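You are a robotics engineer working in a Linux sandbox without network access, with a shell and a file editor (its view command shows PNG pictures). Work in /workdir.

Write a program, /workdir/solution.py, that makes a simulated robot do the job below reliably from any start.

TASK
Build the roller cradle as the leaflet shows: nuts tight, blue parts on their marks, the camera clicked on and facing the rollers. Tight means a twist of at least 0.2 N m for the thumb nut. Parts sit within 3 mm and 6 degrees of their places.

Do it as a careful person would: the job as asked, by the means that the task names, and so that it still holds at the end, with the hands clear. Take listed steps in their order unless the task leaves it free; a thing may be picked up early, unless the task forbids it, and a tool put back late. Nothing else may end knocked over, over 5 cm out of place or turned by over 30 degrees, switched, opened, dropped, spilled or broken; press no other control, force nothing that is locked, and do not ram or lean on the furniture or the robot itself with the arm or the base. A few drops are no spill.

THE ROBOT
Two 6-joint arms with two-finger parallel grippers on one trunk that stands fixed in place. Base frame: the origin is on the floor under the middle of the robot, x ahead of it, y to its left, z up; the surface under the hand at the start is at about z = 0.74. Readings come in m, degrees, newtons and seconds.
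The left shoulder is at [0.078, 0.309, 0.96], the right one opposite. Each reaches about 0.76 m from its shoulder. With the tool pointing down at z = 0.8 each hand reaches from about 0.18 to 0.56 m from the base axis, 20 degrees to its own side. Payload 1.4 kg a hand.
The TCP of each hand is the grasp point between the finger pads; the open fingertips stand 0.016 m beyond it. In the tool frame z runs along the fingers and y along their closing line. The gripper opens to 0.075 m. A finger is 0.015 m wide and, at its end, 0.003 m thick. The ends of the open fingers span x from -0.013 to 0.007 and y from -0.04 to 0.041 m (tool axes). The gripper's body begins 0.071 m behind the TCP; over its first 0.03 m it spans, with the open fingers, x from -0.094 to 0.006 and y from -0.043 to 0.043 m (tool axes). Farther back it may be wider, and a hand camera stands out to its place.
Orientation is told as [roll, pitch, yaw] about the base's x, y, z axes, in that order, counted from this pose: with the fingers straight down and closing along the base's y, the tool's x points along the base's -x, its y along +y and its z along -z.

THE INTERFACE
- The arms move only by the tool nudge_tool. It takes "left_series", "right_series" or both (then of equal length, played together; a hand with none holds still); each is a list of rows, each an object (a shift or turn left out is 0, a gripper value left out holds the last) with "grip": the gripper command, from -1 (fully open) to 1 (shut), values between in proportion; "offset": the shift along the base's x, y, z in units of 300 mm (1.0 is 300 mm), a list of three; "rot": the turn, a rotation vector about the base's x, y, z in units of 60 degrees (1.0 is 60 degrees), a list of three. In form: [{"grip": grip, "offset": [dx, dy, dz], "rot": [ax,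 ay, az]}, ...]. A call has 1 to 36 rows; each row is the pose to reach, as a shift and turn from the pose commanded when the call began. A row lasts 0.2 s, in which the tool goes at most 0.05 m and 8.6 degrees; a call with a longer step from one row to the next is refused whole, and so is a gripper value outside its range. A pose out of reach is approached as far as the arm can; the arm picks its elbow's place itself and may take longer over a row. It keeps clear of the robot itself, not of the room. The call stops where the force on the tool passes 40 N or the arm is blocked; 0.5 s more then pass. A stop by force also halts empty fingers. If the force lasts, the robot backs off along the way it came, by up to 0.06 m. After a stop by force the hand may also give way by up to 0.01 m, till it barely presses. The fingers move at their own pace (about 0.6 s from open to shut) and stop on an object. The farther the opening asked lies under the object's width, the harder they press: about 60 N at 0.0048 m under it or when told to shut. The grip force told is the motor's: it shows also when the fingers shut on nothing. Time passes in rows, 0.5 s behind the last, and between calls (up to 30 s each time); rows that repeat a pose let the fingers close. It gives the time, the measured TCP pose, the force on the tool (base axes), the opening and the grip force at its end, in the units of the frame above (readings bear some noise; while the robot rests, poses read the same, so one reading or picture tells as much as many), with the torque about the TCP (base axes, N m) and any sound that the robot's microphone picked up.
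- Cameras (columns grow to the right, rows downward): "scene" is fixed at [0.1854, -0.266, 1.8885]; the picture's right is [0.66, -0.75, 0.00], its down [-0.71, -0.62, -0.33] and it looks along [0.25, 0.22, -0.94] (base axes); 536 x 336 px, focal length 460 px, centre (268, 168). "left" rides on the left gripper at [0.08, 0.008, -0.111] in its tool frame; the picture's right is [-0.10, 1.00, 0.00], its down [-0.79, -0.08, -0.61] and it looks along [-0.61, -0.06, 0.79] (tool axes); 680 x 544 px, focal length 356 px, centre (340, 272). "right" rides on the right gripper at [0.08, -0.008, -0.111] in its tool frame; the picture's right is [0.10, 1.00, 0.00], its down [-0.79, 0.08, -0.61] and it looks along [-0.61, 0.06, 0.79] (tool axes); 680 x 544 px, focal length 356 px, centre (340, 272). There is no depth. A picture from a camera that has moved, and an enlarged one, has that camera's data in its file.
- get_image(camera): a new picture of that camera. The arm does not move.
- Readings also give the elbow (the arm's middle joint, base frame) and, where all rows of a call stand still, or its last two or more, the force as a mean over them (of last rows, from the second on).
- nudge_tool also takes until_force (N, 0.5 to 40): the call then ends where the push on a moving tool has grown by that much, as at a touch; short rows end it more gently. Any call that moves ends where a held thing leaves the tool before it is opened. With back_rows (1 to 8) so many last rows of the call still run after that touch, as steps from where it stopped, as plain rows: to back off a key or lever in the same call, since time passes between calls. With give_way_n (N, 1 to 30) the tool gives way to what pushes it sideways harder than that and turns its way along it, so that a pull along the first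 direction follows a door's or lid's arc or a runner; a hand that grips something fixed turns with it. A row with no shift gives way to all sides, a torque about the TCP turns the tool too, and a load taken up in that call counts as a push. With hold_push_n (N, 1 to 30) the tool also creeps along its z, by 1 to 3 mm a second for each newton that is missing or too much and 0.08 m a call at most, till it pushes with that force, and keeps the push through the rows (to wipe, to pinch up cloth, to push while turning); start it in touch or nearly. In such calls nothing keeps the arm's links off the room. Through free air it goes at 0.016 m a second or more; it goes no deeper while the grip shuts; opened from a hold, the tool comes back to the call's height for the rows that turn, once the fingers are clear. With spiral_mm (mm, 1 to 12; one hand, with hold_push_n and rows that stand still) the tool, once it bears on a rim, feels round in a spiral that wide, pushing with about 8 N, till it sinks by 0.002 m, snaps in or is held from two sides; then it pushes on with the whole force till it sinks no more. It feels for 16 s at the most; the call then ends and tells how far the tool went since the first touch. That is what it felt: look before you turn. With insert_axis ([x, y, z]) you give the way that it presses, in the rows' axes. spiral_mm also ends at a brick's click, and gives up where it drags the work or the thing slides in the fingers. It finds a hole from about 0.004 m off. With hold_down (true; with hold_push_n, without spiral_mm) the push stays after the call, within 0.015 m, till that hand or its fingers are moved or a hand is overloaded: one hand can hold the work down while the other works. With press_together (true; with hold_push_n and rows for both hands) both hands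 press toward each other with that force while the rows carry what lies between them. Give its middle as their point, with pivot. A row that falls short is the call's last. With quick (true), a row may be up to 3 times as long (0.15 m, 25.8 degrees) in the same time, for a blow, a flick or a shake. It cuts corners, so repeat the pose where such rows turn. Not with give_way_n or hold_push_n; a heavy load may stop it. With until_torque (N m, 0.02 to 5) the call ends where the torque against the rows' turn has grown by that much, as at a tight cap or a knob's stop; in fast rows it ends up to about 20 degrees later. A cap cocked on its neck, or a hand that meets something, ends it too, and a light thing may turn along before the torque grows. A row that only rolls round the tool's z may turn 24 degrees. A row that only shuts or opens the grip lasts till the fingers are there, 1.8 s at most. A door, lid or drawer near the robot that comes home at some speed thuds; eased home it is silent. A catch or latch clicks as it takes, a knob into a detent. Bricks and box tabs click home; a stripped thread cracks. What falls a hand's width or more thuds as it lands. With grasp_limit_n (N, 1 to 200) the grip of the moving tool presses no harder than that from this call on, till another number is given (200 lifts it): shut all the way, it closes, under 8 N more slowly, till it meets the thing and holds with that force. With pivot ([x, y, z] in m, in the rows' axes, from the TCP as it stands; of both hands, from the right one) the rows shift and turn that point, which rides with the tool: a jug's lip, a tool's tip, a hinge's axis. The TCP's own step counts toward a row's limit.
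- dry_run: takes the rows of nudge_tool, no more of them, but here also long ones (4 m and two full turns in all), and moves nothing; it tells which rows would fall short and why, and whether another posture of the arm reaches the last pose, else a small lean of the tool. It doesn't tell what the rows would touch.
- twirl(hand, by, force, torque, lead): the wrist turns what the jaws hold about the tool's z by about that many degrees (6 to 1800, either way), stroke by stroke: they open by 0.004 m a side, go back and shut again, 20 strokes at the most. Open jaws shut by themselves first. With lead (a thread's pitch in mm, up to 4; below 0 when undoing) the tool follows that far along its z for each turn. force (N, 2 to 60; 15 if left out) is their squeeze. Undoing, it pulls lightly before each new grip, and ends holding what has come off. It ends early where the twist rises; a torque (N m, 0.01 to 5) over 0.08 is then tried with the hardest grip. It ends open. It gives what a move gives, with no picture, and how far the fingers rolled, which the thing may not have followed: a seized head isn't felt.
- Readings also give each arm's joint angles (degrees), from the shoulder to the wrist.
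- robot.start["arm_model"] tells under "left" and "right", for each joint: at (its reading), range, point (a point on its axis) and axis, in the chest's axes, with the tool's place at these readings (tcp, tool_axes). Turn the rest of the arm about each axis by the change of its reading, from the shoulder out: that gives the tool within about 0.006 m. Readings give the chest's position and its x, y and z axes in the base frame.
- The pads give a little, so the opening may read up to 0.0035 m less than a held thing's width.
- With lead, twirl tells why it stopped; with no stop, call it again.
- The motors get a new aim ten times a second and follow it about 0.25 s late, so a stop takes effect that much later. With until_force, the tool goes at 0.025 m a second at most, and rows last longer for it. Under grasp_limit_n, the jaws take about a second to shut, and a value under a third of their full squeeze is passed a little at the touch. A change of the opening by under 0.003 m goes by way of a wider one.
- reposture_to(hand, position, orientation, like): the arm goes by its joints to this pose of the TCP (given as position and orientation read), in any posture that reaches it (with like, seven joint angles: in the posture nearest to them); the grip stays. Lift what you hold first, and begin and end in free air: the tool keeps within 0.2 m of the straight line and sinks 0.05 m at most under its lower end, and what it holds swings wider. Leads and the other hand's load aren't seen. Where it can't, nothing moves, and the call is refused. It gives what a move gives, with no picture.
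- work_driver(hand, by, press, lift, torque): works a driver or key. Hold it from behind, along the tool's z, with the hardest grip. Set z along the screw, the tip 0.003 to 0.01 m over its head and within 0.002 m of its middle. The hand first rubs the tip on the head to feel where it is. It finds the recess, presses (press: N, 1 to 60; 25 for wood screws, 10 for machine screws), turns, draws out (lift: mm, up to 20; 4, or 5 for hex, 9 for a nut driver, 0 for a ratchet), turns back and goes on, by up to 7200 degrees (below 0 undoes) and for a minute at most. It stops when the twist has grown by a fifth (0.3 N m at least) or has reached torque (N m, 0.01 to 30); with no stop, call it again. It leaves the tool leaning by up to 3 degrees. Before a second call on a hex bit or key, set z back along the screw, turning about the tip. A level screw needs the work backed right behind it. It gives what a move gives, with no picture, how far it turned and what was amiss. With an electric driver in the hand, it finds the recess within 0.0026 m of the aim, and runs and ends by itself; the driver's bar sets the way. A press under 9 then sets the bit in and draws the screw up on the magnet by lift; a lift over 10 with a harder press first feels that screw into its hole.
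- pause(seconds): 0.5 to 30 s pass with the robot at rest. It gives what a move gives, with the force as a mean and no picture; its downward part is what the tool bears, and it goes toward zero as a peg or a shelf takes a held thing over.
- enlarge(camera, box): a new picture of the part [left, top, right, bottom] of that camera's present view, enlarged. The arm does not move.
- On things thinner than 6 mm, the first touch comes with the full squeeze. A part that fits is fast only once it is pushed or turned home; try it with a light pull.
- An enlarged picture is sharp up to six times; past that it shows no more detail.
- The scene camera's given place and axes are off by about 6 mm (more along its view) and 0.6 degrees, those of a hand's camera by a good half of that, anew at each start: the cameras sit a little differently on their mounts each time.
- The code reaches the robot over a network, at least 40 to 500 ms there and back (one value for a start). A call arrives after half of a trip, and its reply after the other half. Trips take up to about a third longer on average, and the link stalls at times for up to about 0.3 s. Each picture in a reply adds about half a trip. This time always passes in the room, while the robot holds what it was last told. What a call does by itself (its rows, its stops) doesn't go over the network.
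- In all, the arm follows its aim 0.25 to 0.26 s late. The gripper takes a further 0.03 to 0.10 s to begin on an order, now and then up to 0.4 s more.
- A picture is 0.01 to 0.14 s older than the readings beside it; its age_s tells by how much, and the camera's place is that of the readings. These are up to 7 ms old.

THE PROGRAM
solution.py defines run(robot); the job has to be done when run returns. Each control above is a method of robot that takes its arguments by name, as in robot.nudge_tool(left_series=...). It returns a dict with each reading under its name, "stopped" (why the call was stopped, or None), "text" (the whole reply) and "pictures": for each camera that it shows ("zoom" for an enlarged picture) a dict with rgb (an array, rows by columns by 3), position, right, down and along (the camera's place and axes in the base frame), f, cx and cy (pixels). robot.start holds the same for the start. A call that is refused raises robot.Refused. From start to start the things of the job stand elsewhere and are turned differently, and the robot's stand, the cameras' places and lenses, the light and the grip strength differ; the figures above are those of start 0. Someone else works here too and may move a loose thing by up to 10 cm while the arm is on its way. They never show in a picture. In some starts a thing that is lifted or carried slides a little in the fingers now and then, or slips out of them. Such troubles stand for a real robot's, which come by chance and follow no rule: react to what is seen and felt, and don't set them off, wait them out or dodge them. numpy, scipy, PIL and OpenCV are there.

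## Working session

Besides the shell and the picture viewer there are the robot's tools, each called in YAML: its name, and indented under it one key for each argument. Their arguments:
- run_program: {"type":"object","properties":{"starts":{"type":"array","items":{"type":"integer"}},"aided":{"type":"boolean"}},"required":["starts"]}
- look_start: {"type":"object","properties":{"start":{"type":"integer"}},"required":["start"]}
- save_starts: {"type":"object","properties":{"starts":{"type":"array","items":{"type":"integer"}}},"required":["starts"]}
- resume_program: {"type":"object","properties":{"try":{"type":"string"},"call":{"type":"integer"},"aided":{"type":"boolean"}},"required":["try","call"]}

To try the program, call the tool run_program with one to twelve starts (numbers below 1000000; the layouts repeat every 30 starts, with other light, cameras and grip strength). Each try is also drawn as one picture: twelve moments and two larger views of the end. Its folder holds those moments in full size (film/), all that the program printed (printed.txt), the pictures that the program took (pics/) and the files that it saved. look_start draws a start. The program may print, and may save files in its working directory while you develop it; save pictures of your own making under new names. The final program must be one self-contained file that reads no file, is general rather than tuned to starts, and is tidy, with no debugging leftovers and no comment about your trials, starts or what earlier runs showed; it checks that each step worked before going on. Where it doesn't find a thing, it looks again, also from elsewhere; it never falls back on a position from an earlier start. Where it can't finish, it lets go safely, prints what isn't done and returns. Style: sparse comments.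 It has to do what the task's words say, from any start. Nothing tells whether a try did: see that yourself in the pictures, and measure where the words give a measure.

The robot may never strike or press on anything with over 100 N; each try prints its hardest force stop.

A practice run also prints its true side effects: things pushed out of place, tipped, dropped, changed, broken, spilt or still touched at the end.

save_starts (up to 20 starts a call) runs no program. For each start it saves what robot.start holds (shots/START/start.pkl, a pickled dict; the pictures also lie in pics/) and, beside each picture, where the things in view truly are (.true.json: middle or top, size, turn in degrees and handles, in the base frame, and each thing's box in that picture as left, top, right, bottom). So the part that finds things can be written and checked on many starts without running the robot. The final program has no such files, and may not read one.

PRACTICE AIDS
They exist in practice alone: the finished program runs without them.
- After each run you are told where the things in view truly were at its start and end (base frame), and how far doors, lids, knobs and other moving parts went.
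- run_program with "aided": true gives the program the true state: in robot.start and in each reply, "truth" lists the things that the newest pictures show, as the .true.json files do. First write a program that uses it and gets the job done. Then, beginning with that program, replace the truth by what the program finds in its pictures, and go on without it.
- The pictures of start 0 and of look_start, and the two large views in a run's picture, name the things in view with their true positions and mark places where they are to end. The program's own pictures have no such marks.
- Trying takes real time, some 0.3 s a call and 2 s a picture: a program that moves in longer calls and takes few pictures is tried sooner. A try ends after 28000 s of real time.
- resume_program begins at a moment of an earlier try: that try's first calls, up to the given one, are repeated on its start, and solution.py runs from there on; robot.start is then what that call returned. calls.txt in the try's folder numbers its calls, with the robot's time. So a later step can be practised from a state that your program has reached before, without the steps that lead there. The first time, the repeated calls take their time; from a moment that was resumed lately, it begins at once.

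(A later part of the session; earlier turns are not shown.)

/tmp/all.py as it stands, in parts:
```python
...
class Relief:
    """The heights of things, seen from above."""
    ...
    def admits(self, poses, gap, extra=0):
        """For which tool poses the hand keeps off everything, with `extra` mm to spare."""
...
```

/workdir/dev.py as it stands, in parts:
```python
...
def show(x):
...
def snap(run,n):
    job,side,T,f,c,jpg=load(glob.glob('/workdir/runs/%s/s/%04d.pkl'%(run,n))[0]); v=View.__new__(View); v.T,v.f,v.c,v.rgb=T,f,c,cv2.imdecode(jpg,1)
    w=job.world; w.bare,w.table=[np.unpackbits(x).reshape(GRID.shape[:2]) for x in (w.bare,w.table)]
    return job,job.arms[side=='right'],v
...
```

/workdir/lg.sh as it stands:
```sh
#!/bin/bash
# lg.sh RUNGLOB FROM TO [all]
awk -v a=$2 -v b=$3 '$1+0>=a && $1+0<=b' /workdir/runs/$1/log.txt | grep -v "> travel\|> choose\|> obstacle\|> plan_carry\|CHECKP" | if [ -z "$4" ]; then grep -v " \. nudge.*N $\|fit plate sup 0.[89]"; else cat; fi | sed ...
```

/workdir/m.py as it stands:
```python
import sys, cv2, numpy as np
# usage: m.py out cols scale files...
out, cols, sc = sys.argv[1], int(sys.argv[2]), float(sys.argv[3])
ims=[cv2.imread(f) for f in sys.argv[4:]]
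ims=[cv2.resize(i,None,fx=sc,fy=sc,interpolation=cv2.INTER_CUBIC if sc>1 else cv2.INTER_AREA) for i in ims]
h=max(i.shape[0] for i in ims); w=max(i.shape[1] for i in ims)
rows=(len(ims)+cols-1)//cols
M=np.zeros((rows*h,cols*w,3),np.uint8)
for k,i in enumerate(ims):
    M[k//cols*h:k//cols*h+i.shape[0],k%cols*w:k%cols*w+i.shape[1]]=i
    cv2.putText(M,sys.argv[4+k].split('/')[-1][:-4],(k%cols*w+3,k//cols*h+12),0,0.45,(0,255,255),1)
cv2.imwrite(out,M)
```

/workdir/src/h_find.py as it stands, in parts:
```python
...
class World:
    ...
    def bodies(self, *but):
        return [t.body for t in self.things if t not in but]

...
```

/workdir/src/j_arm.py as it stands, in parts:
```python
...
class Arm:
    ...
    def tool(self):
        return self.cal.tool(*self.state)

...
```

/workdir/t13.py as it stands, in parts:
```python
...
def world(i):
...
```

```bash
cd /workdir; ./lg.sh 028_start173 962 980 all | head -60; cat src/k_plan.py
```

```text
 962 1551.2 . nudge r 24 [424.3 -244.9 860.1] F [0 -0 0] Tz 0.05 gap 74.9 0N 
 963 1551.2 fit plate sup 0.97 seen 148 d [-1.0 -0.4 -0.3 0.0 0.0 0.0] x2 21
 963 1551.2 fit saddle sup 0.88 seen 91 d [-0.0 0.0 -0.0 -0.0 -0.1 -0.0] x2 0
 963 1551.2 fit camera sup 0.89 seen 65 d [0.1 -0.1 -0.5 -0.1 -0.2 -0.3] x2 1
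 963 1551.2 BUILT <at camera [0 0]> [-0.5 -0.5 0.2 0.5 0.6 -0.9]
 964 1555.5 . nudge r 16 [377.1 -132.8 906.2] F [1 1 -0] Tz -0.01 gap 74.9 0N 
 965 1555.5 fit plate sup 0.96 seen 223 d [0.1 -0.0 0.1 0.0 0.0 0.1] x2 8
 965 1555.5 fit post sup 0.76 seen 37 d [0.0 0.0 -0.1 -0.1 0.0 0.1] x2 0
 965 1555.5 fit roller sup 0.90 seen 42 d [-0.1 -0.0 0.2 0.0 0.0 0.0] x2 0
 965 1555.5 BUILT <at roller [0 -23]> [-0.2 -1.2 1.2 -0.0 -0.2 0.2]
 965 1555.5 fit saddle sup 0.76 seen 71 d [-0.1 0.1 -0.1 -0.3 0.0 -0.1] x2 0
 965 1555.5 BUILT <at saddle [42 0]> [0.2 -1.1 0.4 -0.2 -0.4 -0.2]
 965 1555.5 fit roller sup 0.89 seen 35 d [-0.3 -0.1 0.0 -0.0 -0.0 -0.6] x2 0
 965 1555.5 BUILT <at roller [0 23]> [0.2 -1.6 0.9 -0.0 -0.2 -0.3]
 966 1557.9 . nudge r 6 [373.6 -49.6 911.4] F [0 0 1] Tz -0.02 gap 74.9 0N 
 967 1557.9 fit plate sup 0.94 seen 191 d [0.6 0.8 -0.2 0.1 -0.0 -0.1] x2 11
 967 1557.9 fit roller sup 0.83 seen 46 d [-0.0 -0.1 0.3 0.0 0.0 -0.2] x2 0
 967 1557.9 BUILT <at roller [0 -23]> [-1.0 0.0 0.9 -0.0 -0.0 -1.1]
 967 1557.9 fit saddle sup 0.82 seen 72 d [-0.5 1.0 0.1 -0.0 -0.1 -0.4] x2 0
 967 1557.9 BUILT <at saddle [-42 0]> [-0.2 -0.8 0.1 0.1 -0.1 -1.0]
 967 1557.9 fit roller sup 0.88 seen 33 d [-0.6 0.5 0.0 -0.1 -0.0 -0.1] x2 0
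 967 1557.9 BUILT <at roller [0 23]> [0.4 -1.0 0.1 -0.0 -0.2 -0.7]
 968 1563.6 . nudge r 23 [97.7 -521.2 1027.6] F [-0 2 -2] Tz 0.00 gap 74.9 0N 
 969 1564.4 . repos l 0 [98.6 524.4 1029.1] F [0 0 0] Tz -0.02 gap 52.3 0N 
 970 1570.3 . nudge l 26 [394.8 35.1 873.7] F [-1 1 -0] Tz 0.03 gap 74.9 0N 
 971 1570.3 fit plate sup 0.97 seen 236 d [-0.6 0.8 -0.1 0.1 0.1 0.1] x2 9
 971 1570.3 fit stop sup 0.94 seen 86 d [-0.0 0.0 0.1 0.0 -0.0 -0.0] x2 0
 971 1570.3 fit stop sup 0.94 seen 86 d [-0.0 0.0 0.0 -0.0 -0.0 -0.0] x2 0
 971 1570.3 BUILT <at end stop [-138 0]> [-0.5 0.2 0.4 0.0 0.1 -0.3]
 972 1576.8 . nudge l 27 [97.9 523.0 1030.2] F [-0 -1 -0] Tz 0.02 gap 74.9 0N 
 973 1577.6 . repos r 0 [97.8 -521.6 1028.1] F [0 1 -1] Tz 0.02 gap 74.9 0N 
 974 1582.5 . nudge r 21 [422.8 -245.0 861.2] F [-5 -0 0] Tz 0.02 gap 74.9 0N 
 975 1582.5 fit plate sup 0.97 seen 151 d [-1.0 0.4 -0.4 -0.0 0.1 0.1] x2 10
 975 1582.5 fit saddle sup 0.88 seen 90 d [0.0 0.1 -0.0 0.1 -0.1 -0.0] x2 0
 976 1584.9 . nudge r 7 [415.1 -250.9 855.3] F [2 1 -0] Tz -0.03 gap 74.9 0N 
 977 1584.9 fit plate sup 0.96 seen 134 d [-0.0 -0.8 0.3 -0.0 0.0 -0.1] x2 5
 977 1584.9 fit saddle sup 0.85 seen 71 d [-0.0 0.0 -0.1 -0.1 0.1 0.0] x2 0
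 977 1584.9 > advance <at camera post [138 0]>
 977 1584.9 TROUBLE no loose camera post is found
 977 1584.9 PRINT Trying again: no loose camera post is found.
 977 1584.9 > recover
 978 1587.2 . nudge r 7 [414.5 -249.0 904.1] F [-1 1 -0] Tz 0.03 gap 74.9 0N 
 978 1587.2 > inspect <at camera post [138 0]>
 979 1589.3 . nudge r 7 [422.8 -246.4 860.8] F [-1 -1 1] Tz 0.01 gap 74.9 0N 
 980 1589.3 fit plate sup 0.97 seen 149 d [-0.4 0.5 -0.0 0.0 -0.0 0.1] x2 11
 980 1589.3 fit saddle sup 0.88 seen 91 d [0.0 -0.0 0.1 0.1 -0.1 -0.0] x2 0


# ---------------------------------------------------------------- planning grasps and ways

# room beside each open finger, further margin (mm), cost
ROOMINESS = [(3.5, 0, 2.5), (5, 2, 0.8), (8, 5, 0)]
REGRASP = 3.5


def lean_of(T):
    return np.arctan2(-T[..., 2, 0], -T[..., 2, 2])


def strain(arm, poses):
    """The cost of holding the tool at these poses; infinite if out of reach or against the robot's deck."""
    q, room = arm.cal.room(poses)
    cost = 2 * ramp(room, 12 * DEG, 3 * DEG) + 14 * ramp(q[:, 2], 58 * DEG, 20 * DEG) ** 2 + 2 * ramp(np.abs(q[:, 4]), 45 * DEG, 80 * DEG)
    ok = (room > 3 * DEG) & (q[:, 2] > 20 * DEG) & (q[:, 2] < 160 * DEG) & (np.abs(q[:, 0]) < 95 * DEG)
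    near = ok & (poses[:, 0, 3] < 0.42)
    hand = hand_points(arm.side, q[near], HAND_CORNERS)
    ok[near] = ~((DECK.distance(hand) < 0.01) | (np.linalg.norm((hand - ARM_BASE[arm.side])[..., :2], axis=-1) < 0.07)).any(1)
    cost[near] += 5 * (DECK.distance(hand_points(arm.side, q[near], LINE_OF_SIGHT)) < 0.015).any(1)
    return np.where(ok, cost, np.inf)


class Stance:
    """A thing at one pose, and what each of its grasps costs there for each arm.

    twist: the fingers come at it askew and turn it as they shut; sweep: through so many twins it is to be turned on.
    """

    def __init__(self, arms, kind, T, relief, lift=0.0, twist=0, sweep=0, grasps=None):
        self.kind, self.T = kind, T
        self.grasps, self.widths, costs = grasps or kind.grasps
        self.poses = poses = (T @ kind.twins)[:, None] @ self.grasps
        if twist:
            pads = poses[..., :3, :3] @ TIP
            poses[..., :3, :3] = rot(EZ * twist) @ poses[..., :3, :3]
            poses[..., :3, 3] += pads - poses[..., :3, :3] @ TIP
            costs = costs + np.where(self.widths < 26 * MM, abs(twist) / (5 * DEG), np.inf)
        twin, grasp = np.nonzero((np.abs(poses[..., 2, 1]) < 0.26) & (np.abs(lean_of(poses) - 8 * DEG) < 66 * DEG))
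        poses = poses[twin, grasp]
        cost = (np.array([np.maximum(strain(arm, poses), strain(arm, pose(EZ * lift) @ poses) if lift else 0) for arm in arms])
                + ((lean_of(poses) - 15 * DEG) / (35 * DEG)) ** 2 + 8 * np.abs(poses[:, 2, 1]) + costs[grasp] / 2)
        tightness, opening = np.full(len(poses), np.inf), np.zeros(len(poses))
        own, centred = kind.relief(T)
        for width in np.unique(self.widths):
            i = np.flatnonzero((self.widths[grasp] == width) & np.isfinite(cost).any(0))
            width = (width + 0.04 * abs(math.sin(twist))) / math.cos(twist)
            i = i[own.spares(centred @ poses[i], HAND_POINTS, 5)]
            for spare, extra, penalty in ROOMINESS:
                gap = min(width + 2 * spare * MM, OPEN)
                i = i[relief.admits(poses[i], gap, extra) & relief.spares(poses[i], finger_points(width), 1, 1.5 + 0.4 * extra)]
                passing = i[own.spares(centred @ poses[i], finger_points(max(gap - extra * MM, width + 7 * MM)), 1)]
                tightness[passing], opening[passing] = penalty, gap
        self.table = np.full((len(arms),) + self.poses.shape[:2], np.inf)
        self.table[:, twin, grasp] = cost + tightness
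        self.table = np.max([np.roll(self.table, k, 1) for k in range(sweep + 1)], axis=0)
        self.openings = np.zeros(self.poses.shape[:2])
        self.openings[twin, grasp] = opening
        self.costs = self.table.min(1)

    def chosen(self, a, g):
        """The thing's pose as this arm's grasp takes it, the tool's pose and the opening of the fingers."""
        twin = self.table[a, :, g].argmin()
        return self.T @ self.kind.twins[twin], self.poses[twin, g], self.openings[twin, g]


class Carry:
    """One taking up and setting down."""

    def __init__(self, arms, source, target):
        total = source.costs + target.costs
        a, g = np.unravel_index(total.argmin(), total.shape)
        self.arm, self.cost, self.end = arms[a], total[a, g], target.T
        self.grasp, self.width = source.grasps[g], source.widths[g]
        self.start, tool, self.opening = source.chosen(a, g)
        self.approach = inv(self.start) @ tool


def free_spots(world, relief, count=9):
    free = world.table & (relief.under(GRID, 4) < TABLE_Z + MM) & cv2.morphologyEx(world.bare, cv2.MORPH_CLOSE, np.ones((21, 21)))
    room = cv2.distanceTransform(free, cv2.DIST_L2, 5) * CELL
    merit = np.minimum(room, 0.075) - 0.03 * np.abs(GRID[..., 1]) - 0.1 * np.abs(GRID[..., 0] - 0.38)
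    merit[(room < 0.04) | (GRID[..., 0] > 0.56) | (np.abs(GRID[..., 1]) > 0.52) | (cv2.erode(world.table, np.ones((45, 45))) == 0)] = -1
    spots = []
    while len(spots) < count and merit.max() > 0:
        spots.append(GRID[np.unravel_index(merit.argmax(), merit.shape)])
        merit[np.linalg.norm(GRID - spots[-1], axis=-1) < 0.09] = -1
    return spots


def stopovers(world, arms, kind, relief, rests, grasps=None):
    """Stances on free places of the table."""
    stances = []
    for spot, rest in itertools.product(free_spots(world, relief), rests):
        for yaw in np.arange(0, 360 / kind.repeats(rest) - 1, 30) * DEG:
            T = standing(*spot, yaw) @ rest
            skin = apply(T, kind.shape.skin[0])
            if relief.under(skin, 12).max() < TABLE_Z + MM and world.table[cell_of(skin)].all():
                stances.append(Stance(arms, kind, T, relief, 0.02, grasps=grasps))
    return stances


def source_stance(arms, thing, relief):
    stances = [Stance(arms, thing.kind, thing.T, relief)]
    if stances[0].costs.min() > 4 and thing.kind not in (ROLLER, NUT):
        stances += [Stance(arms, thing.kind, thing.T, relief, twist=a * DEG) for a in (-36, -24, -12, 12, 24, 36)]
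    return min(stances, key=lambda s: s.costs.min())


def target_stance(arms, place, goal, relief, grasps=None):
    stance = Stance(arms, place.kind, goal, relief, place.entries[0] + 0.008, sweep=5 * (place.kind is NUT), grasps=grasps)
    stance.costs *= 3 if place.kind is NUT else 1.5
    return stance


def plan_carry(world, arms, thing, place=None, goal=None):
    """The next carry on the cheapest way to the place; with no place, one that takes the thing out of the way."""
    kind, relief = thing.kind, Relief(world.bodies(thing))
    source = source_stance(arms, thing, relief)
    rests = kind.rests[:1] if (thing.T @ kind.twins)[:, 2, 2].max() > 0.9 else kind.rests
    if place is None:
        stops = stopovers(world, arms, kind, Relief(world.bodies()), rests)
        carries = [Carry(arms, source, stop) for stop in stops if norm(stop.T[:3, 3] - thing.centre) > 0.12]
        return min((c for c in carries if np.isfinite(c.cost)), key=lambda c: c.cost, default=None)
    target = target_stance(arms, place, goal, relief)
    best = Carry(arms, source, target)
    regrasp = REGRASP * (3 if kind is ROLLER else 1)
    stops = stopovers(world, arms, kind, relief, rests) if best.cost > source.costs.min() + target.costs.min() + regrasp else []
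    if stops:
        costs, onward = np.array([s.costs for s in stops]), target.costs
        for _ in range(3):
            remaining = (costs + onward).min((1, 2)) + regrasp
            onward = np.minimum(onward, (costs + remaining[:, None, None]).min(0))
        if kind is NUT and thing.T[2, 2] < -0.9:
            # The hand can't lay it quite flat from its head; it settles as the fingers open.
            stops = [Stance(arms, kind, turned(s.T, np.cross(EZ, s.T[:3, 2]) * 20 * DEG, apply(s.T, EZ * 0.05)), relief, 0.02) for s in stops]
        totals = np.array([(s.costs + source.costs).min() for s in stops]) + remaining
        if totals.min() < best.cost:
            best = Carry(arms, source, stops[totals.argmin()])
    return best if np.isfinite(best.cost) else None


def plan_strokes(arms, relief, seat):
    """The arm and grasp that turn a knob farthest, where a stroke begins, and how far it goes."""
    plans = []
    for arm, lean in itertools.product(arms, range(-10, 60, 5)):
        R = rot(EY * -lean * DEG) @ DOWN
        x, _, z = (FINGERTIP @ R.T).T
        low = x[z < z.min() + 4 * MM]
        grasp = pose((-(low.min() + low.max()) / 2, 0, 43 * MM - z.min()), R)
        starts = np.array([standing(*seat[:3, 3], heading(ARM_BASE[arm.side] - seat[:3, 3]) + a * DEG) for a in range(0, 360, 5)])
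        poses = starts @ grasp
        ok = (np.maximum(strain(arm, poses), strain(arm, pose(EZ * 0.012) @ poses)) < 1.2) & relief.admits(poses, 0.04, 3)
        for a, b in np.flatnonzero(np.diff(np.pad(ok, 1))).reshape(-1, 2):
            plans.append((min(b - a, 43) * 10 - 2 * abs(lean) - 30 * arm.parked, arm, grasp, starts[b - 1], (b - a - 1) * 5 * DEG))
    if max((p[-1] for p in plans), default=0) < 30 * DEG:
        raise Trouble('there is no room to turn the thumb nut')
    return max(plans, key=lambda p: p[0])[1:]


def easiest_stretch(arm, seat, grasp, span):
    """The part of a stroke in which the joints' friction hides the knob's torque least."""
    angles = np.arange(0, span + DEG, 5 * DEG)
    rubbing = np.abs(np.diff([arm.joints(turned(seat, -EZ * a) @ grasp) for a in angles], axis=0)) @ (STIFFNESS * FRICTION)
    steps = min(len(rubbing), 16)
    return angles[np.convolve(rubbing, np.ones(steps), 'valid').argmin()], angles[steps]


def plan_way(arm, relief, goal, opening):
    """Joint angles of a way to the goal that keeps the hand and its load off everything."""
    load = apply(arm.hold, np.vstack([arm.held.shape.skin[0], arm.held.shape.corners])) if arm.held else np.array([PAD])
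    outline = np.vstack([load, HAND_POINTS, finger_points(arm.gap)])
    ends = np.array([apply(arm.cal.tool(q), load[::9]) for q in (arm.q, goal)])

    @cache
    def clear(a, b):
        n = int(np.abs(np.subtract(b, a) * (1, 1, 1, 0.5, 0.5, 0.3)).max() / (1.5 * DEG)) + 2
        poses = np.array([arm.cal.tool(q) for q in np.linspace(a, b, n)])
        away = np.array([np.linalg.norm(apply(T, load[::9]) - ends, axis=2).max(1).min() for T in poses])
        for near, far, extra in ((0.01, 0.04, 0), (0.04, 0.09, 5), (0.09, 9, 17)):
            some = poses[(away > near) & (away <= far)]
            if (any(DECK.distance(apply(inv(arm.cal.base) @ T, outline)).min() < (3 + extra) * MM for T in some)
                    or not all(relief.admits(some, gap, extra).all() for gap in {arm.gap, opening or arm.gap})
                    or arm.held and not relief.spares(some, load, 3 + extra).all()):
                return False
        return True

    def lifted(q, k):
        up = q - np.array([0, 9, 0, 0, 0, 0]) * k * DEG
        folded = up + np.array([0, -6, 9, 0, 0, 0]) * k * DEG * ramp(q[2], 110 * DEG, 60 * DEG)
        return [np.clip(v, *(LIMITS.T * 0.97)) for v in (q + (up - q) / max(k, 1), folded)][max(2 - k, 0):]

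    asides = [moved(arm.tool, np.array([x, 0, 0, 0, 0, a * DEG])) for x in (0.035, 0.01) for a in (0, -15, 15, -28, 28)]
    starts = [[arm.q]] + [[arm.q, arm.cal.joints(T)] for T in asides if arm.cal.room(T)[1] > 2 * DEG]
    far = norm((ends[1] - ends[0]).mean(0)) > 0.05
    up, down = ((1, 2, 0, 3, 4) if far and end[:, 2].min() < TABLE_Z + 0.13 else range(5) for end in ends)
    for start, i, k in sorted(itertools.product(starts, range(5), range(5)), key=lambda c: 4 * len(c[0]) + c[1] + c[2]):
        way = start + lifted(start[-1], up[i]) + lifted(goal, down[k])[::-1] + [goal]
        if all(clear(tuple(a), tuple(b)) for a, b in zip(way, way[1:])):
            return way
    raise Trouble('no free way for the hand')


def plan_view(arm, relief, point, distance, roll=0):
    """Joint angles from which the hand's camera looks steeply down on the point, clear of the fingers."""
    sight = arm.cal.mount[:3, 3] + distance * rot(EY * -21 * DEG)[:, 2]
    out = heading(point - ARM_BASE[arm.side])
    turns = [rot(EZ * out) @ rot(EY * -tip * DEG) @ rot(EZ * yaw * DEG) @ rot(EY * back * DEG) @ DOWN
             for tip in range(0, 61, 6) for yaw in range(-100, 101, 20) for back in (0, 15)]
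    poses = np.array([pose(point - R @ sight, R) for R in turns])
    cost = (strain(arm, poses) + 5 * (poses[:, 2, :3] @ unit(sight - arm.cal.mount[:3, 3]))
            + np.abs(arm.cal.room(poses)[0][:, 5] - roll * DEG) / (40 * DEG))
    cost[~relief.admits(poses, OPEN, 17)] = np.inf
    return arm.cal.joints(poses[cost.argmin()]) if np.isfinite(cost.min()) else None
```

```bash
cd /workdir; cat src/i_body.py src/g_things.py
```

```text
# ---------------------------------------------------------------- the robot's body

HAND = Shape(PALM.solids + [lathe((-44, 0, 0), 2, [(-205, 30), (-110, 30)], BLACK, 8),
                            box((68, 101), (-23, 23), (-137, -105), BLACK), box((-16, 68), (-10, 10), (-128, -117), BLACK)], step=50)
LINK = Shape([lathe((0, 0, 0), 2, [(-45, 50), (300, 50)], BLACK, 8)], step=100)
KNUCKLE = Shape([box((-100, 45), (-50, 50), (-120, 35), BLACK)], step=100)
DECK = Shape([box((-100, 162), (-450, 450), (800, 860), BLACK)], step=500)


def finger_bodies(T, gap):
    return [(FINGERS[s], T @ pose(EY * s * gap / 2)) for s in (-1, 1)]


def arm_bodies(side, q, gap):
    T, joints = forward(side, q)
    pitches = q[1], q[1] + q[2] - FORE_BEND, q[1:4].sum()
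    links = [pose(p, rot(EZ * q[0]) @ rot(EY * a)) for p, a in zip(joints[[0, 1, 3]], pitches)]
    return list(zip((LINK, LINK, KNUCKLE), links)) + [(HAND, T)] + finger_bodies(T, gap)


class Relief:
    """The heights of things, seen from above."""

    def __init__(self, bodies):
        corners = np.vstack([apply(T, shape.corners) for shape, T in bodies] + [GRID[150, 320]] * (not bodies))[:, :2]
        self.low = corners.min(0) - 0.09
        self.heights = np.full(((corners.max(0) + 0.09 - self.low) / MM // 4 * 4).astype(int), TABLE_Z, np.float32)
        self.grown = {}
        for shape, T in bodies:
            for solid in shape.solids:
                self.add(solid, T)

    def add(self, solid, T):
        corners = (apply(T, solid.corners)[:, :2] - self.low) / MM
        (i, j), (k, m) = corners.min(0).astype(int), corners.max(0).astype(int) + 1
        normals = solid.planes[:, :3] @ T[:3, :3].T
        xy = (np.moveaxis(np.mgrid[i:k, j:m], 0, -1) + 0.5) * MM + self.low
        offsets = xy @ normals[:, :2].T + solid.planes[:, 3] - normals @ T[:3, 3]
        up = normals[:, 2] > 0.05
        top = (-offsets[..., up] / normals[up, 2]).min(-1)
        inside = (offsets + top[..., None] * normals[:, 2]).max(-1) < 0.2 * MM
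        self.heights[i:k, j:m] = np.maximum(self.heights[i:k, j:m], np.where(inside, top, 0))

    def under(self, points, margin):
        """The greatest height within `margin` mm of each point."""
        step = 1 if margin < 4 else 2 if margin < 14 else 4
        if margin not in self.grown:
            coarse = cv2.dilate(self.heights, np.ones((step, step)), anchor=(0, 0))[::step, ::step]
            disc = cv2.getStructuringElement(cv2.MORPH_ELLIPSE, (2 * int(margin / step) + 1,) * 2)
            self.grown[margin] = cv2.dilate(coarse, disc)
        grown = self.grown[margin]
        index = ((points[..., :2] - self.low) / (step * MM)).astype(int)
        return grown[index[..., 0].clip(0, grown.shape[0] - 1), index[..., 1].clip(0, grown.shape[1] - 1)]

    def spares(self, poses, points, margin, headroom=None):
        placed = points @ poses[:, :3, :3].transpose(0, 2, 1) + poses[:, None, :3, 3]
        return (placed[..., 2] - self.under(placed, margin)).min(1) > (margin if headroom is None else headroom) * MM

    def admits(self, poses, gap, extra=0):
        """For which tool poses the hand keeps off everything, with `extra` mm to spare."""
        ok = np.ones(len(poses), bool)
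        for points, margin, headroom in ((finger_points(gap), 1 + extra, 1.5 + max(extra - 5, 0)), (HAND_POINTS, 7 + extra, None),
                                         (finger_points(gap, FINGER_ROOT), 3 + extra, None), (WRIST_POINTS, 48 + extra, None)):
            ok[ok] = self.spares(poses[ok], points, margin, headroom)
        return ok


FINGER_ROOT = cloud(FINGERS[1].solids[1:], 11)
HAND_CORNERS = np.vstack([s.corners for s in HAND.solids[:3]])
HAND_POINTS = cloud(HAND.solids, 18)
WRIST_POINTS = np.array([(-44, 0, -170), (-44, 0, -240)]) * MM
LINE_OF_SIGHT = np.linspace((80, 0, -111), (10, 0, 8), 8) * MM


# ---------------------------------------------------------------- the kinds of things and the leaflet's plan

PAD, TIP = np.array([-2, 0, 8]) * MM, np.array([2, 0, 11.5]) * MM
OPEN = 75 * MM
THREAD, LEAD = 7.2 * MM, 1.25 * MM / (2 * math.pi)
LIGHT_GRIP, WIDE_GRIP = 24.2 * MM, 39 * MM
TIGHT = 0.6  # N m at the motors; their friction takes up to 0.2 of it
DOWN = np.diag([-1.0, 1, -1])


class Kind:
    """pinches: (middle of the pads, closing axis, width, cost); the shape repeats `turns` times about z, `rolls` about x."""

    def __init__(self, name, shape, count=1, turns=1, rolls=1, pinches=()):
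        self.name, self.shape, self.count, self.pinches = name, shape, count, pinches
        self.colour = shape.solids[0].colour
        self.twins = np.array([turned(standing(0, 0, 0, 2 * math.pi * i / turns), EX * 2 * math.pi * k / rolls, shape.centre)
                               for i in range(turns) for k in range(rolls)])
        self.axle = EZ * (turns > 4) + EX * (rolls > 4)
        self.weight = sum(s.hull.volume * (20e3 if s.colour == METAL else 10e3) for s in shape.solids)
        self.looks, self.reliefs = {}, {}

    @cached_property
    def rests(self):
        """Poses in which it lies still on a level floor, the upright one first."""
        solids, corners, hull = self.shape.solids, self.shape.corners, self.shape.outer.hull
        middle = np.average([s.centre for s in solids], 0, [s.hull.volume for s in solids])
        found = []
        for down in [-EZ] + list(hull.equations[:, :3]) * bool(self.pinches):
            tipped = unit(circle(-EZ, 2, 0.1)) @ self.lying(down)[:3, :3]
            steady = ((corners - middle) @ tipped.T).max(0).min() > ((corners - middle) @ down).max() - 0.02 * MM
            if not found or steady and all((self.twins[:, :3, :3] @ down @ -T[2, :3]).max() < 0.93 for T in found):
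                found.append(self.lying(down))
        return found

    @cached_property
    def props(self):
        """Poses in which it leans on something."""
        found = list(self.rests)
        for down in unit(np.random.default_rng(0).normal(size=(300 * bool(self.pinches), 3))):
            if all((self.twins[:, :3, :3] @ down @ -T[2, :3]).max() < (0.98 if self.axle.any() else 0.87) for T in found):
                found.append(self.lying(down))
        return found[len(self.rests):]

    def lying(self, down):
        axis = np.cross(down, -EZ)
        R = rot((unit(axis) if norm(axis) > 1e-6 else EX) * math.acos(np.clip(-down[2], -1, 1)))
        return pose(np.append(-(R @ self.shape.centre)[:2], (self.shape.corners @ down).max()), R)

    @cached_property
    def grasps(self):
        """Tool poses in the thing's frame, with their widths and costs."""
        found = []
        for middle, axis, width, cost in self.pinches:
            for y, pad in itertools.product((axis, -axis), (PAD, TIP)):
                z = -EZ if abs(y[2]) < 0.5 else EX
                for lean in range(-40, 61, 10) if self.axle @ axis else [*range(-180, 180, 5), -58, -53, 53, 58]:
                    R = rot(y * -lean * DEG) @ np.array([np.cross(y, z), y, z]).T
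                    found.append((pose(np.array(middle) * MM - R @ pad, R), width * MM, cost + 1.5 * (pad is TIP)))
        found = [g for g in found if self.shape.distance(apply(g[0], finger_points(g[1]))).min() > -0.4 * MM]
        return [np.array(c) for c in zip(*found)]

    def repeats(self, rest):
        return (self.twins[:, :3, :3] @ rest[2, :3] @ rest[2, :3] > 0.999).sum()

    def relief(self, T):
        """The thing's own relief as it lies, and the transform from the base frame into that relief."""
        level = T[:3, 0] if abs(T[2, 0]) < 0.7 else T[:3, 1]
        centred = inv(standing(T[0, 3], T[1, 3], T[2, 3] - 1, heading(level)))
        key = tuple(np.round(T[2, :3] * 30))
        if key not in self.reliefs:
            self.reliefs[key] = Relief([(self.shape, centred @ T)])
        return self.reliefs[key], centred

    def nearest_twin(self, T, like):
        twins = T @ self.twins
        T = twins[np.argmax((twins[:, :3, :3] * like[:3, :3]).sum((1, 2)))]
        axle = T[:3, :3] @ self.axle
        return turned(T, axle * (axle @ difference(like, T)[3:]))

    def look(self, way):
        """Edges and skin that are seen from about this direction of the thing's frame."""
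        key = tuple(np.round(unit(way) * 5).astype(int))
        if key not in self.looks:
            shape, eye = self.shape, self.shape.centre + unit(way) * 8 * self.shape.radius
            i, outline = shape.facing(np.eye(4), eye)
            weight = shape.length[i] * np.where(outline | (shape.kind[i] == Shape.HOLE), 1, 0.3)
            i = i[np.searchsorted(np.cumsum(weight), (np.arange(140) + 0.5) / 140 * weight.sum())]
            i = i[~shape.hides(np.eye(4), eye, shape.points[i] + unit(shape.n1[i] + shape.n2[i]) * 0.1 * MM)]
            self.looks[key] = (shape.points[i], shape.tangents[i], *shape.skin_in_sight(np.eye(4), eye))
        return self.looks[key]


def cloud(solids, step):
    return np.vstack([np.vstack([s.corners, s.skin(step * MM)[0]]) for s in solids])


FINGERTIP = cloud(FINGERS[1].solids[:1], 4)


def finger_points(gap, points=FINGERTIP):
    return np.vstack([(points + EY * gap / 2) * (1, s, 1) for s in (-1, 1)])


PLATE = Kind('plate', plate_shape(), turns=2)
LEAFLET = Kind('leaflet', leaflet_shape())
BOARD = Kind('board', board_shape(), turns=4)
RACK = Kind('rack', rack_shape(), turns=2)
SLOTS = [pose((0, y * MM, 30.3 * MM)) for y in (-75, -25, 25, 75)]
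FULL_RACK = Kind('rack', Shape(RACK.shape.solids + [lathe(T[:3, 3] / MM, 0, [(-7, 18), (7, 18)], RED) for T in SLOTS], step=4), turns=2)
BRACKET = Kind('bracket', bracket_shape(), 4, pinches=[
    ((0, -17.95, 27), EY, 4.1, 0), ((0, -17.95, 24), EX, 50, 0.6), ((0, -17.95, 33), EX, 50, 2),
    ((-19, -17.95, 34), EY, 4.1, 4), ((19, -17.95, 34), EY, 4.1, 4)])
NUT = Kind('thumb nut', nut_shape(), 4, 24, pinches=[((0, 0, 46), EY, 26.2, 0), ((0, 0, 24), EY, 13.9, 2)])
RAIL = Kind('rail', rail_shape(), 1, 2, 4, [((x, 0, 12), EY, 20, (x / 30) ** 2) for x in range(-60, 61, 20)])
SADDLE = Kind('saddle', saddle_shape(), 2, 2, pinches=[
    ((0, 0, 38), EX, 25, 0), ((0, 0, 46), EX, 25, 2), ((0, 0, 11), EY, 36, 2), ((0, 28, 40), EX, 25, 4), ((10.5, 0, 42), EY, 70, 5)])
ROLLER = Kind('roller', roller_shape(), 4, 2, 24, [((0, 0, 17.5), EX, 15, 0.3), ((0, 0, 3), EY, 36, 0)])
STOP = Kind('end stop', stop_shape(), pinches=[
    ((-5, 0, 78), EY, 35.7, 0), ((-2.7, 0, 83), EX, 18.2, 0), ((-5, 0, 50), EY, 35.7, 0.5), ((-5, 0, 45), EX, 13.6, 1)])
POST = Kind('camera post', post_shape(), 1, 2, pinches=[
    ((0, 0, z), axis, 17.8, (72 - z) / 50) for axis in (EX, EY) for z in (72, 48)])
CAMERA = Kind('camera', camera_shape(), pinches=[
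    ((0, 0, 16), EY, 43.5, 0), ((4.5, 0, 16), EX, 34.7, 0.6), *(((s * 6, 0, 23), EY, 43.5, 4) for s in (-1, 1)),
    *(((0, s * 16, 23), EX, 25.6, 4) for s in (-1, 1))])
PARTS = [RAIL, SADDLE, STOP, POST, ROLLER, CAMERA, NUT, BRACKET]
RIDERS = [SADDLE, STOP, POST, ROLLER, CAMERA]


class Thing:
    """doubt: how far (mm) it may be from T; level: it lies plainly on its floor; built: it is in its place."""

    def __init__(self, kind, T, score=1.0, level=True):
        self.kind, self.shape, self.T, self.score, self.level = kind, kind.shape, T, score, level
        self.doubt, self.built = 7.0, False

    @property
    def centre(self):
        return apply(self.T, self.shape.centre)

    @property
    def body(self):
        return self.shape, self.T


class Place:
    """Where a part belongs (mm, degrees) on its base, and how far above that its holes or slots begin to engage."""

    def __init__(self, kind, x, y, z, yaw, entries, base=None):
        self.kind, self.base, self.thing, self.tried, self.slides = kind, base, None, False, 0
        self.local, self.entries = standing(x * MM, y * MM, z * MM, yaw * DEG), np.array(entries) * MM

    def mark(self, plate):
        return (self.base.mark(plate) if self.base else plate.T) @ self.local

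    def goal(self, plate):
        """The place on its base as that truly stands."""
        base = self.base
        return base.kind.nearest_twin(base.thing.T, base.mark(plate)) @ self.local if base and base.thing else self.mark(plate)

    def holds(self, thing, plate):
        """Blue parts may still be slid along the rail, and nuts turned down."""
        offset = apply(inv(self.kind.nearest_twin(self.goal(plate), thing.T)), thing.centre) - thing.shape.centre
        return norm(offset * (self.kind.colour != BLUE, 1, 0.25 if self.kind is NUT else 1)) < (5 if self.kind is CAMERA else 3) * MM

    def fill(self, thing):
        thing.built, thing.level, thing.doubt, self.thing = True, True, 0.7, thing


def leaflet_steps():
    corners = [(a, b) for b in (1, -1) for a in (-1, 1)]
    saddles = [Place(SADDLE, x, 0, 0.5, 0, [19.5]) for x in (-42, 42)]
    post = Place(POST, 138, 0, 0.5, 0, [19.5])
    return [[Place(BRACKET, a * 95, b * 30.4, 0, 90 - 90 * b, [17, 9]) for a, b in corners],
            [Place(NUT, a * 108, b * 36.4, 4.1, 0, [13]) for a, b in corners],
            [Place(RAIL, 0, 0, 0, 0, [40, 13])],
            saddles,
            [Place(ROLLER, 0, b * 23.1, 48.4, 0, [23.4, 8], saddle) for saddle in saddles for b in (1, -1)],
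            [Place(STOP, -138, 0, 0.5, 0, [19.5]), post],
            [Place(CAMERA, 0, 0, 88, 180, [8], post)]]
```

```bash
cd /workdir; r=runs/028_start173/o; python3 m.py v/a.png 3 0.7 $r/0961_camera.jpg $r/0963_camera.jpg $r/0963_plate.jpg $r/0965_post.jpg $r/0965_plate.jpg $r/0975_plate.jpg; cat > t37.py <<'E'
from dev import *
job,arm,v=snap('028_start173',963)
for t in job.world.things: print(show(t),t.built)
print(arm.tool.round(3), (arm.q/DEG).round(0))
R=Relief(job.world.bodies()); print([R.admits(arm.tool[None],OPEN,e) for e in (0,5,17)])
job,arm,v=snap('028_start173',961); print(arm.tool.round(3),(arm.q/DEG).round(0))
E
cd /tmp/w; python3 /workdir/t37.py
```

```text
<plate [382 -99 754]> False
<leaflet [598 -52 869]> False
<board [365 281 752]> False
<rack [420 -518 758]> False
<roller [359 -142 802]> True
<roller [406 -141 801]> True
<roller [358 -58 801]> True
<roller [404 -58 801]> True
<saddle [382 -142 780]> True
<end stop [381 39 803]> True
<camera post [383 -238 803]> True
<saddle [381 -58 779]> True
<rail [382 -99 762]> True
<thumb nut [420 -207 782]> True
<thumb nut [345 8 782]> True
<thumb nut [418 9 782]> True
<thumb nut [347 -208 782]> True
<camera [382 -234 858]> True
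<bracket [353 -195 772]> True
<bracket [351 -5 772]> True
<bracket [414 -194 772]> True
<bracket [412 -4 772]> True
[[-0.85   0.479 -0.219  0.41 ]
 [ 0.463  0.878  0.125 -0.244]
 [ 0.252  0.005 -0.968  0.862]
 [ 0.     0.     0.     1.   ]] [ 2. 45. 73. 73.  8. 24.]
[array([ True]), array([ True]), array([ True])]
[[ 0.014 -1.     0.013  0.385]
 [-0.985 -0.016 -0.171 -0.236]
 [ 0.172 -0.01  -0.985  0.905]
 [ 0.     0.     0.     1.   ]] [ 23.  23.  96.  63.  -9. -74.]
```

View /workdir/v/a.png

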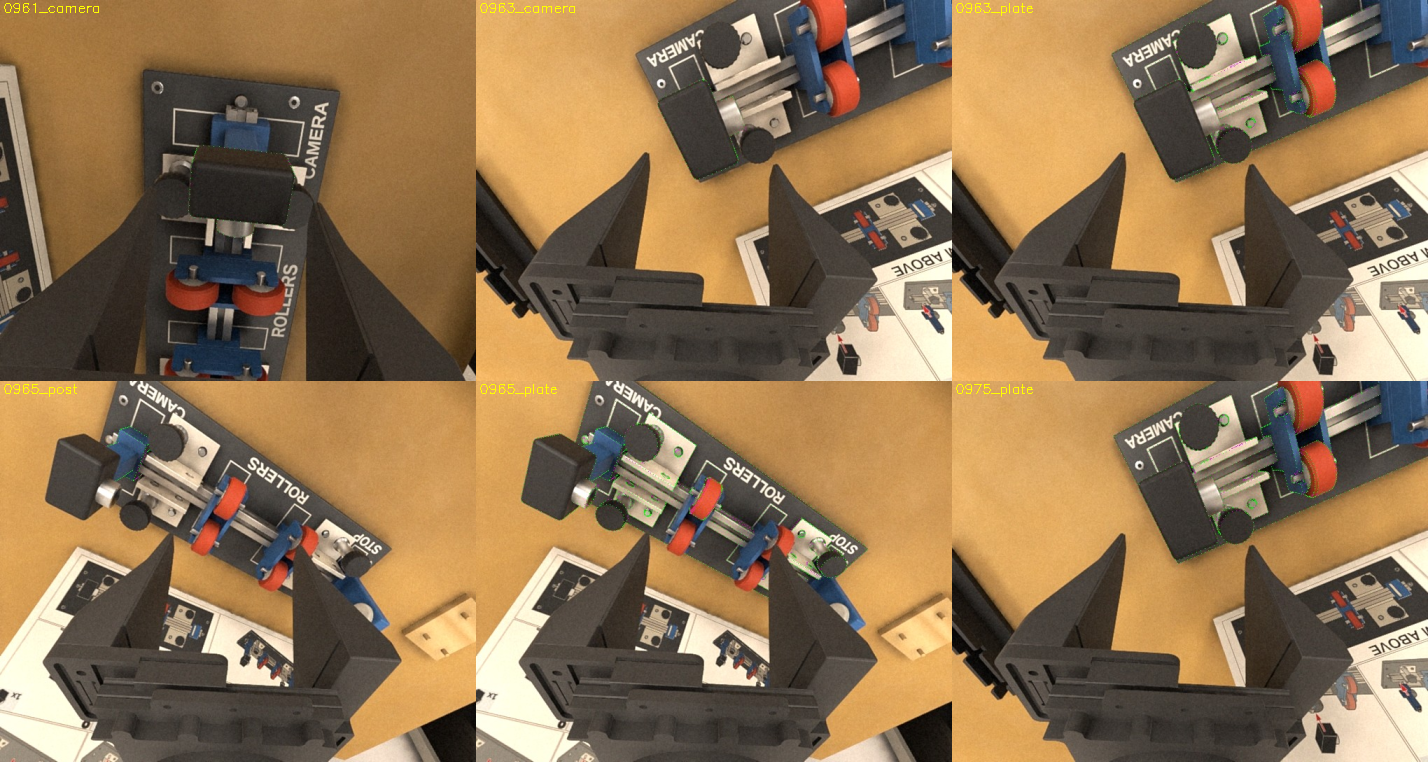

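```bash
cd /workdir; ./lg.sh 028_start173 981 1020 all | grep -v "fit saddle\|fit stop" | head -50; r=runs/028_start173/o; python3 m.py v/a.png 4 0.5 $(ls $r/097[7-9]_plate.jpg $r/098?_plate.jpg $r/099?_plate.jpg $r/100?_plate.jpg $r/101?_plate.jpg 2>/dev/null | head -8)
```

```text
 981 1591.4 . nudge r 5 [422.7 -245.9 860.7] F [-2 -0 -1] Tz -0.03 gap 74.9 0N 
 982 1591.4 fit plate sup 0.97 seen 151 d [-0.0 -0.0 -0.1 -0.0 0.0 0.0] x2 4
 983 1593.8 . nudge r 7 [414.7 -251.8 855.6] F [-1 -1 0] Tz 0.01 gap 74.9 0N 
 984 1593.8 fit plate sup 0.96 seen 135 d [-0.6 -0.2 -0.1 -0.0 0.1 0.0] x2 4
 984 1593.8 > overview
 985 1598.7 . nudge r 20 [97.7 -522.7 1028.4] F [0 2 -2] Tz -0.02 gap 74.9 0N 
 999 1598.7 > search
 999 1598.7 > scan_at
1000 1602.0 . repos l 0 [97.8 523.3 1030.4] F [0 -0 -0] Tz 0.03 gap 74.9 0N 
1001 1605.9 . nudge l 16 [390.2 268.1 895.6] F [2 -1 1] Tz -0.02 gap 74.9 0N 
1002 1605.9 fit plate sup 0.96 seen 114 d [-0.0 0.4 0.1 0.0 0.0 0.0] x2 1
1002 1605.9 fit board sup 0.95 seen 123 d [-3.3 -0.4 0.0 0.1 -0.1 0.1] x2 1
1002 1605.9 > scan_at
1003 1609.5 . nudge l 12 [240.9 536.2 895.2] F [-0 -0 -1] Tz -0.03 gap 74.9 0N 
1004 1609.5 > scan_at
1005 1612.5 . nudge l 10 [459.0 536.3 888.9] F [4 3 1] Tz -0.04 gap 74.9 0N 
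1006 1612.5 > scan_at
1007 1616.6 . nudge l 15 [97.2 524.9 1029.7] F [1 -0 -0] Tz -0.02 gap 74.9 0N 
1008 1617.4 . repos r 0 [98.4 -522.7 1029.0] F [-0 -1 1] Tz 0.04 gap 74.9 0N 
1009 1622.3 . nudge r 21 [362.4 -88.2 890.7] F [1 0 0] Tz -0.03 gap 74.9 0N 
1010 1622.3 fit plate sup 0.90 seen 228 d [0.7 -1.2 -0.0 -0.1 -0.0 -0.2] x2 20
1010 1622.3 > scan_at
1011 1625.3 . nudge r 8 [389.5 -233.8 946.9] F [1 0 1] Tz -0.05 gap 74.9 0N 
1012 1625.3 fit plate sup 0.95 seen 242 d [0.1 0.6 -0.3 0.1 -0.0 0.1] x2 11
1012 1625.3 > hunt
1012 1625.3 > scan_at 0.26
1013 1627.4 . nudge r 5 [393.6 -232.6 929.6] F [-4 -1 -1] Tz 0.02 gap 74.9 0N 
1014 1627.4 fit plate sup 0.95 seen 255 d [-0.5 -0.4 -0.3 -0.1 0.1 0.0] x2 9
1014 1627.4 > scan_at 0.26
1015 1630.0 . nudge r 7 [401.6 -140.7 930.6] F [1 0 1] Tz 0.02 gap 74.9 0N 
1016 1630.0 fit plate sup 0.96 seen 260 d [0.5 0.2 0.2 0.0 -0.1 0.0] x2 5
1016 1630.0 > scan_at 0.26
1017 1632.9 . nudge r 9 [393.3 -331.4 926.3] F [-2 1 -0] Tz -0.01 gap 74.9 0N 
1018 1632.9 fit plate sup 0.94 seen 196 d [-0.4 0.7 -0.7 -0.0 0.0 0.1] x2 6
1018 1632.9 fit rack sup 0.89 seen 165 d [0.4 0.9 -1.7 -0.2 -0.4 0.2] x2 5
1018 1632.9 > scan_at 0.26
1019 1635.5 . nudge r 7 [327.6 -226.8 923.9] F [1 -0 0] Tz -0.01 gap 74.9 0N 
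1020 1635.5 fit plate sup 0.95 seen 206 d [0.0 -0.4 -0.0 -0.0 0.0 0.0] x2 3
1020 1635.5 fit post sup 0.86 seen 27 d [-0.0 0.1 -0.0 -0.1 -0.1 0.5] x2 0
1020 1635.5 < search cpu 4
1020 1635.5 < recover cpu 6
1020 1635.5 > advance <at camera post [138 0]>
1020 1635.5 < choose <camera post [383 -237 800]> 
1020 1635.5 TROUBLE no grasp reaches the camera post
1020 1635.5 PRINT Trying again: no grasp reaches the camera post.
1020 1635.5 > recover
1020 1635.5 > inspect <at camera post [138 0]>
```

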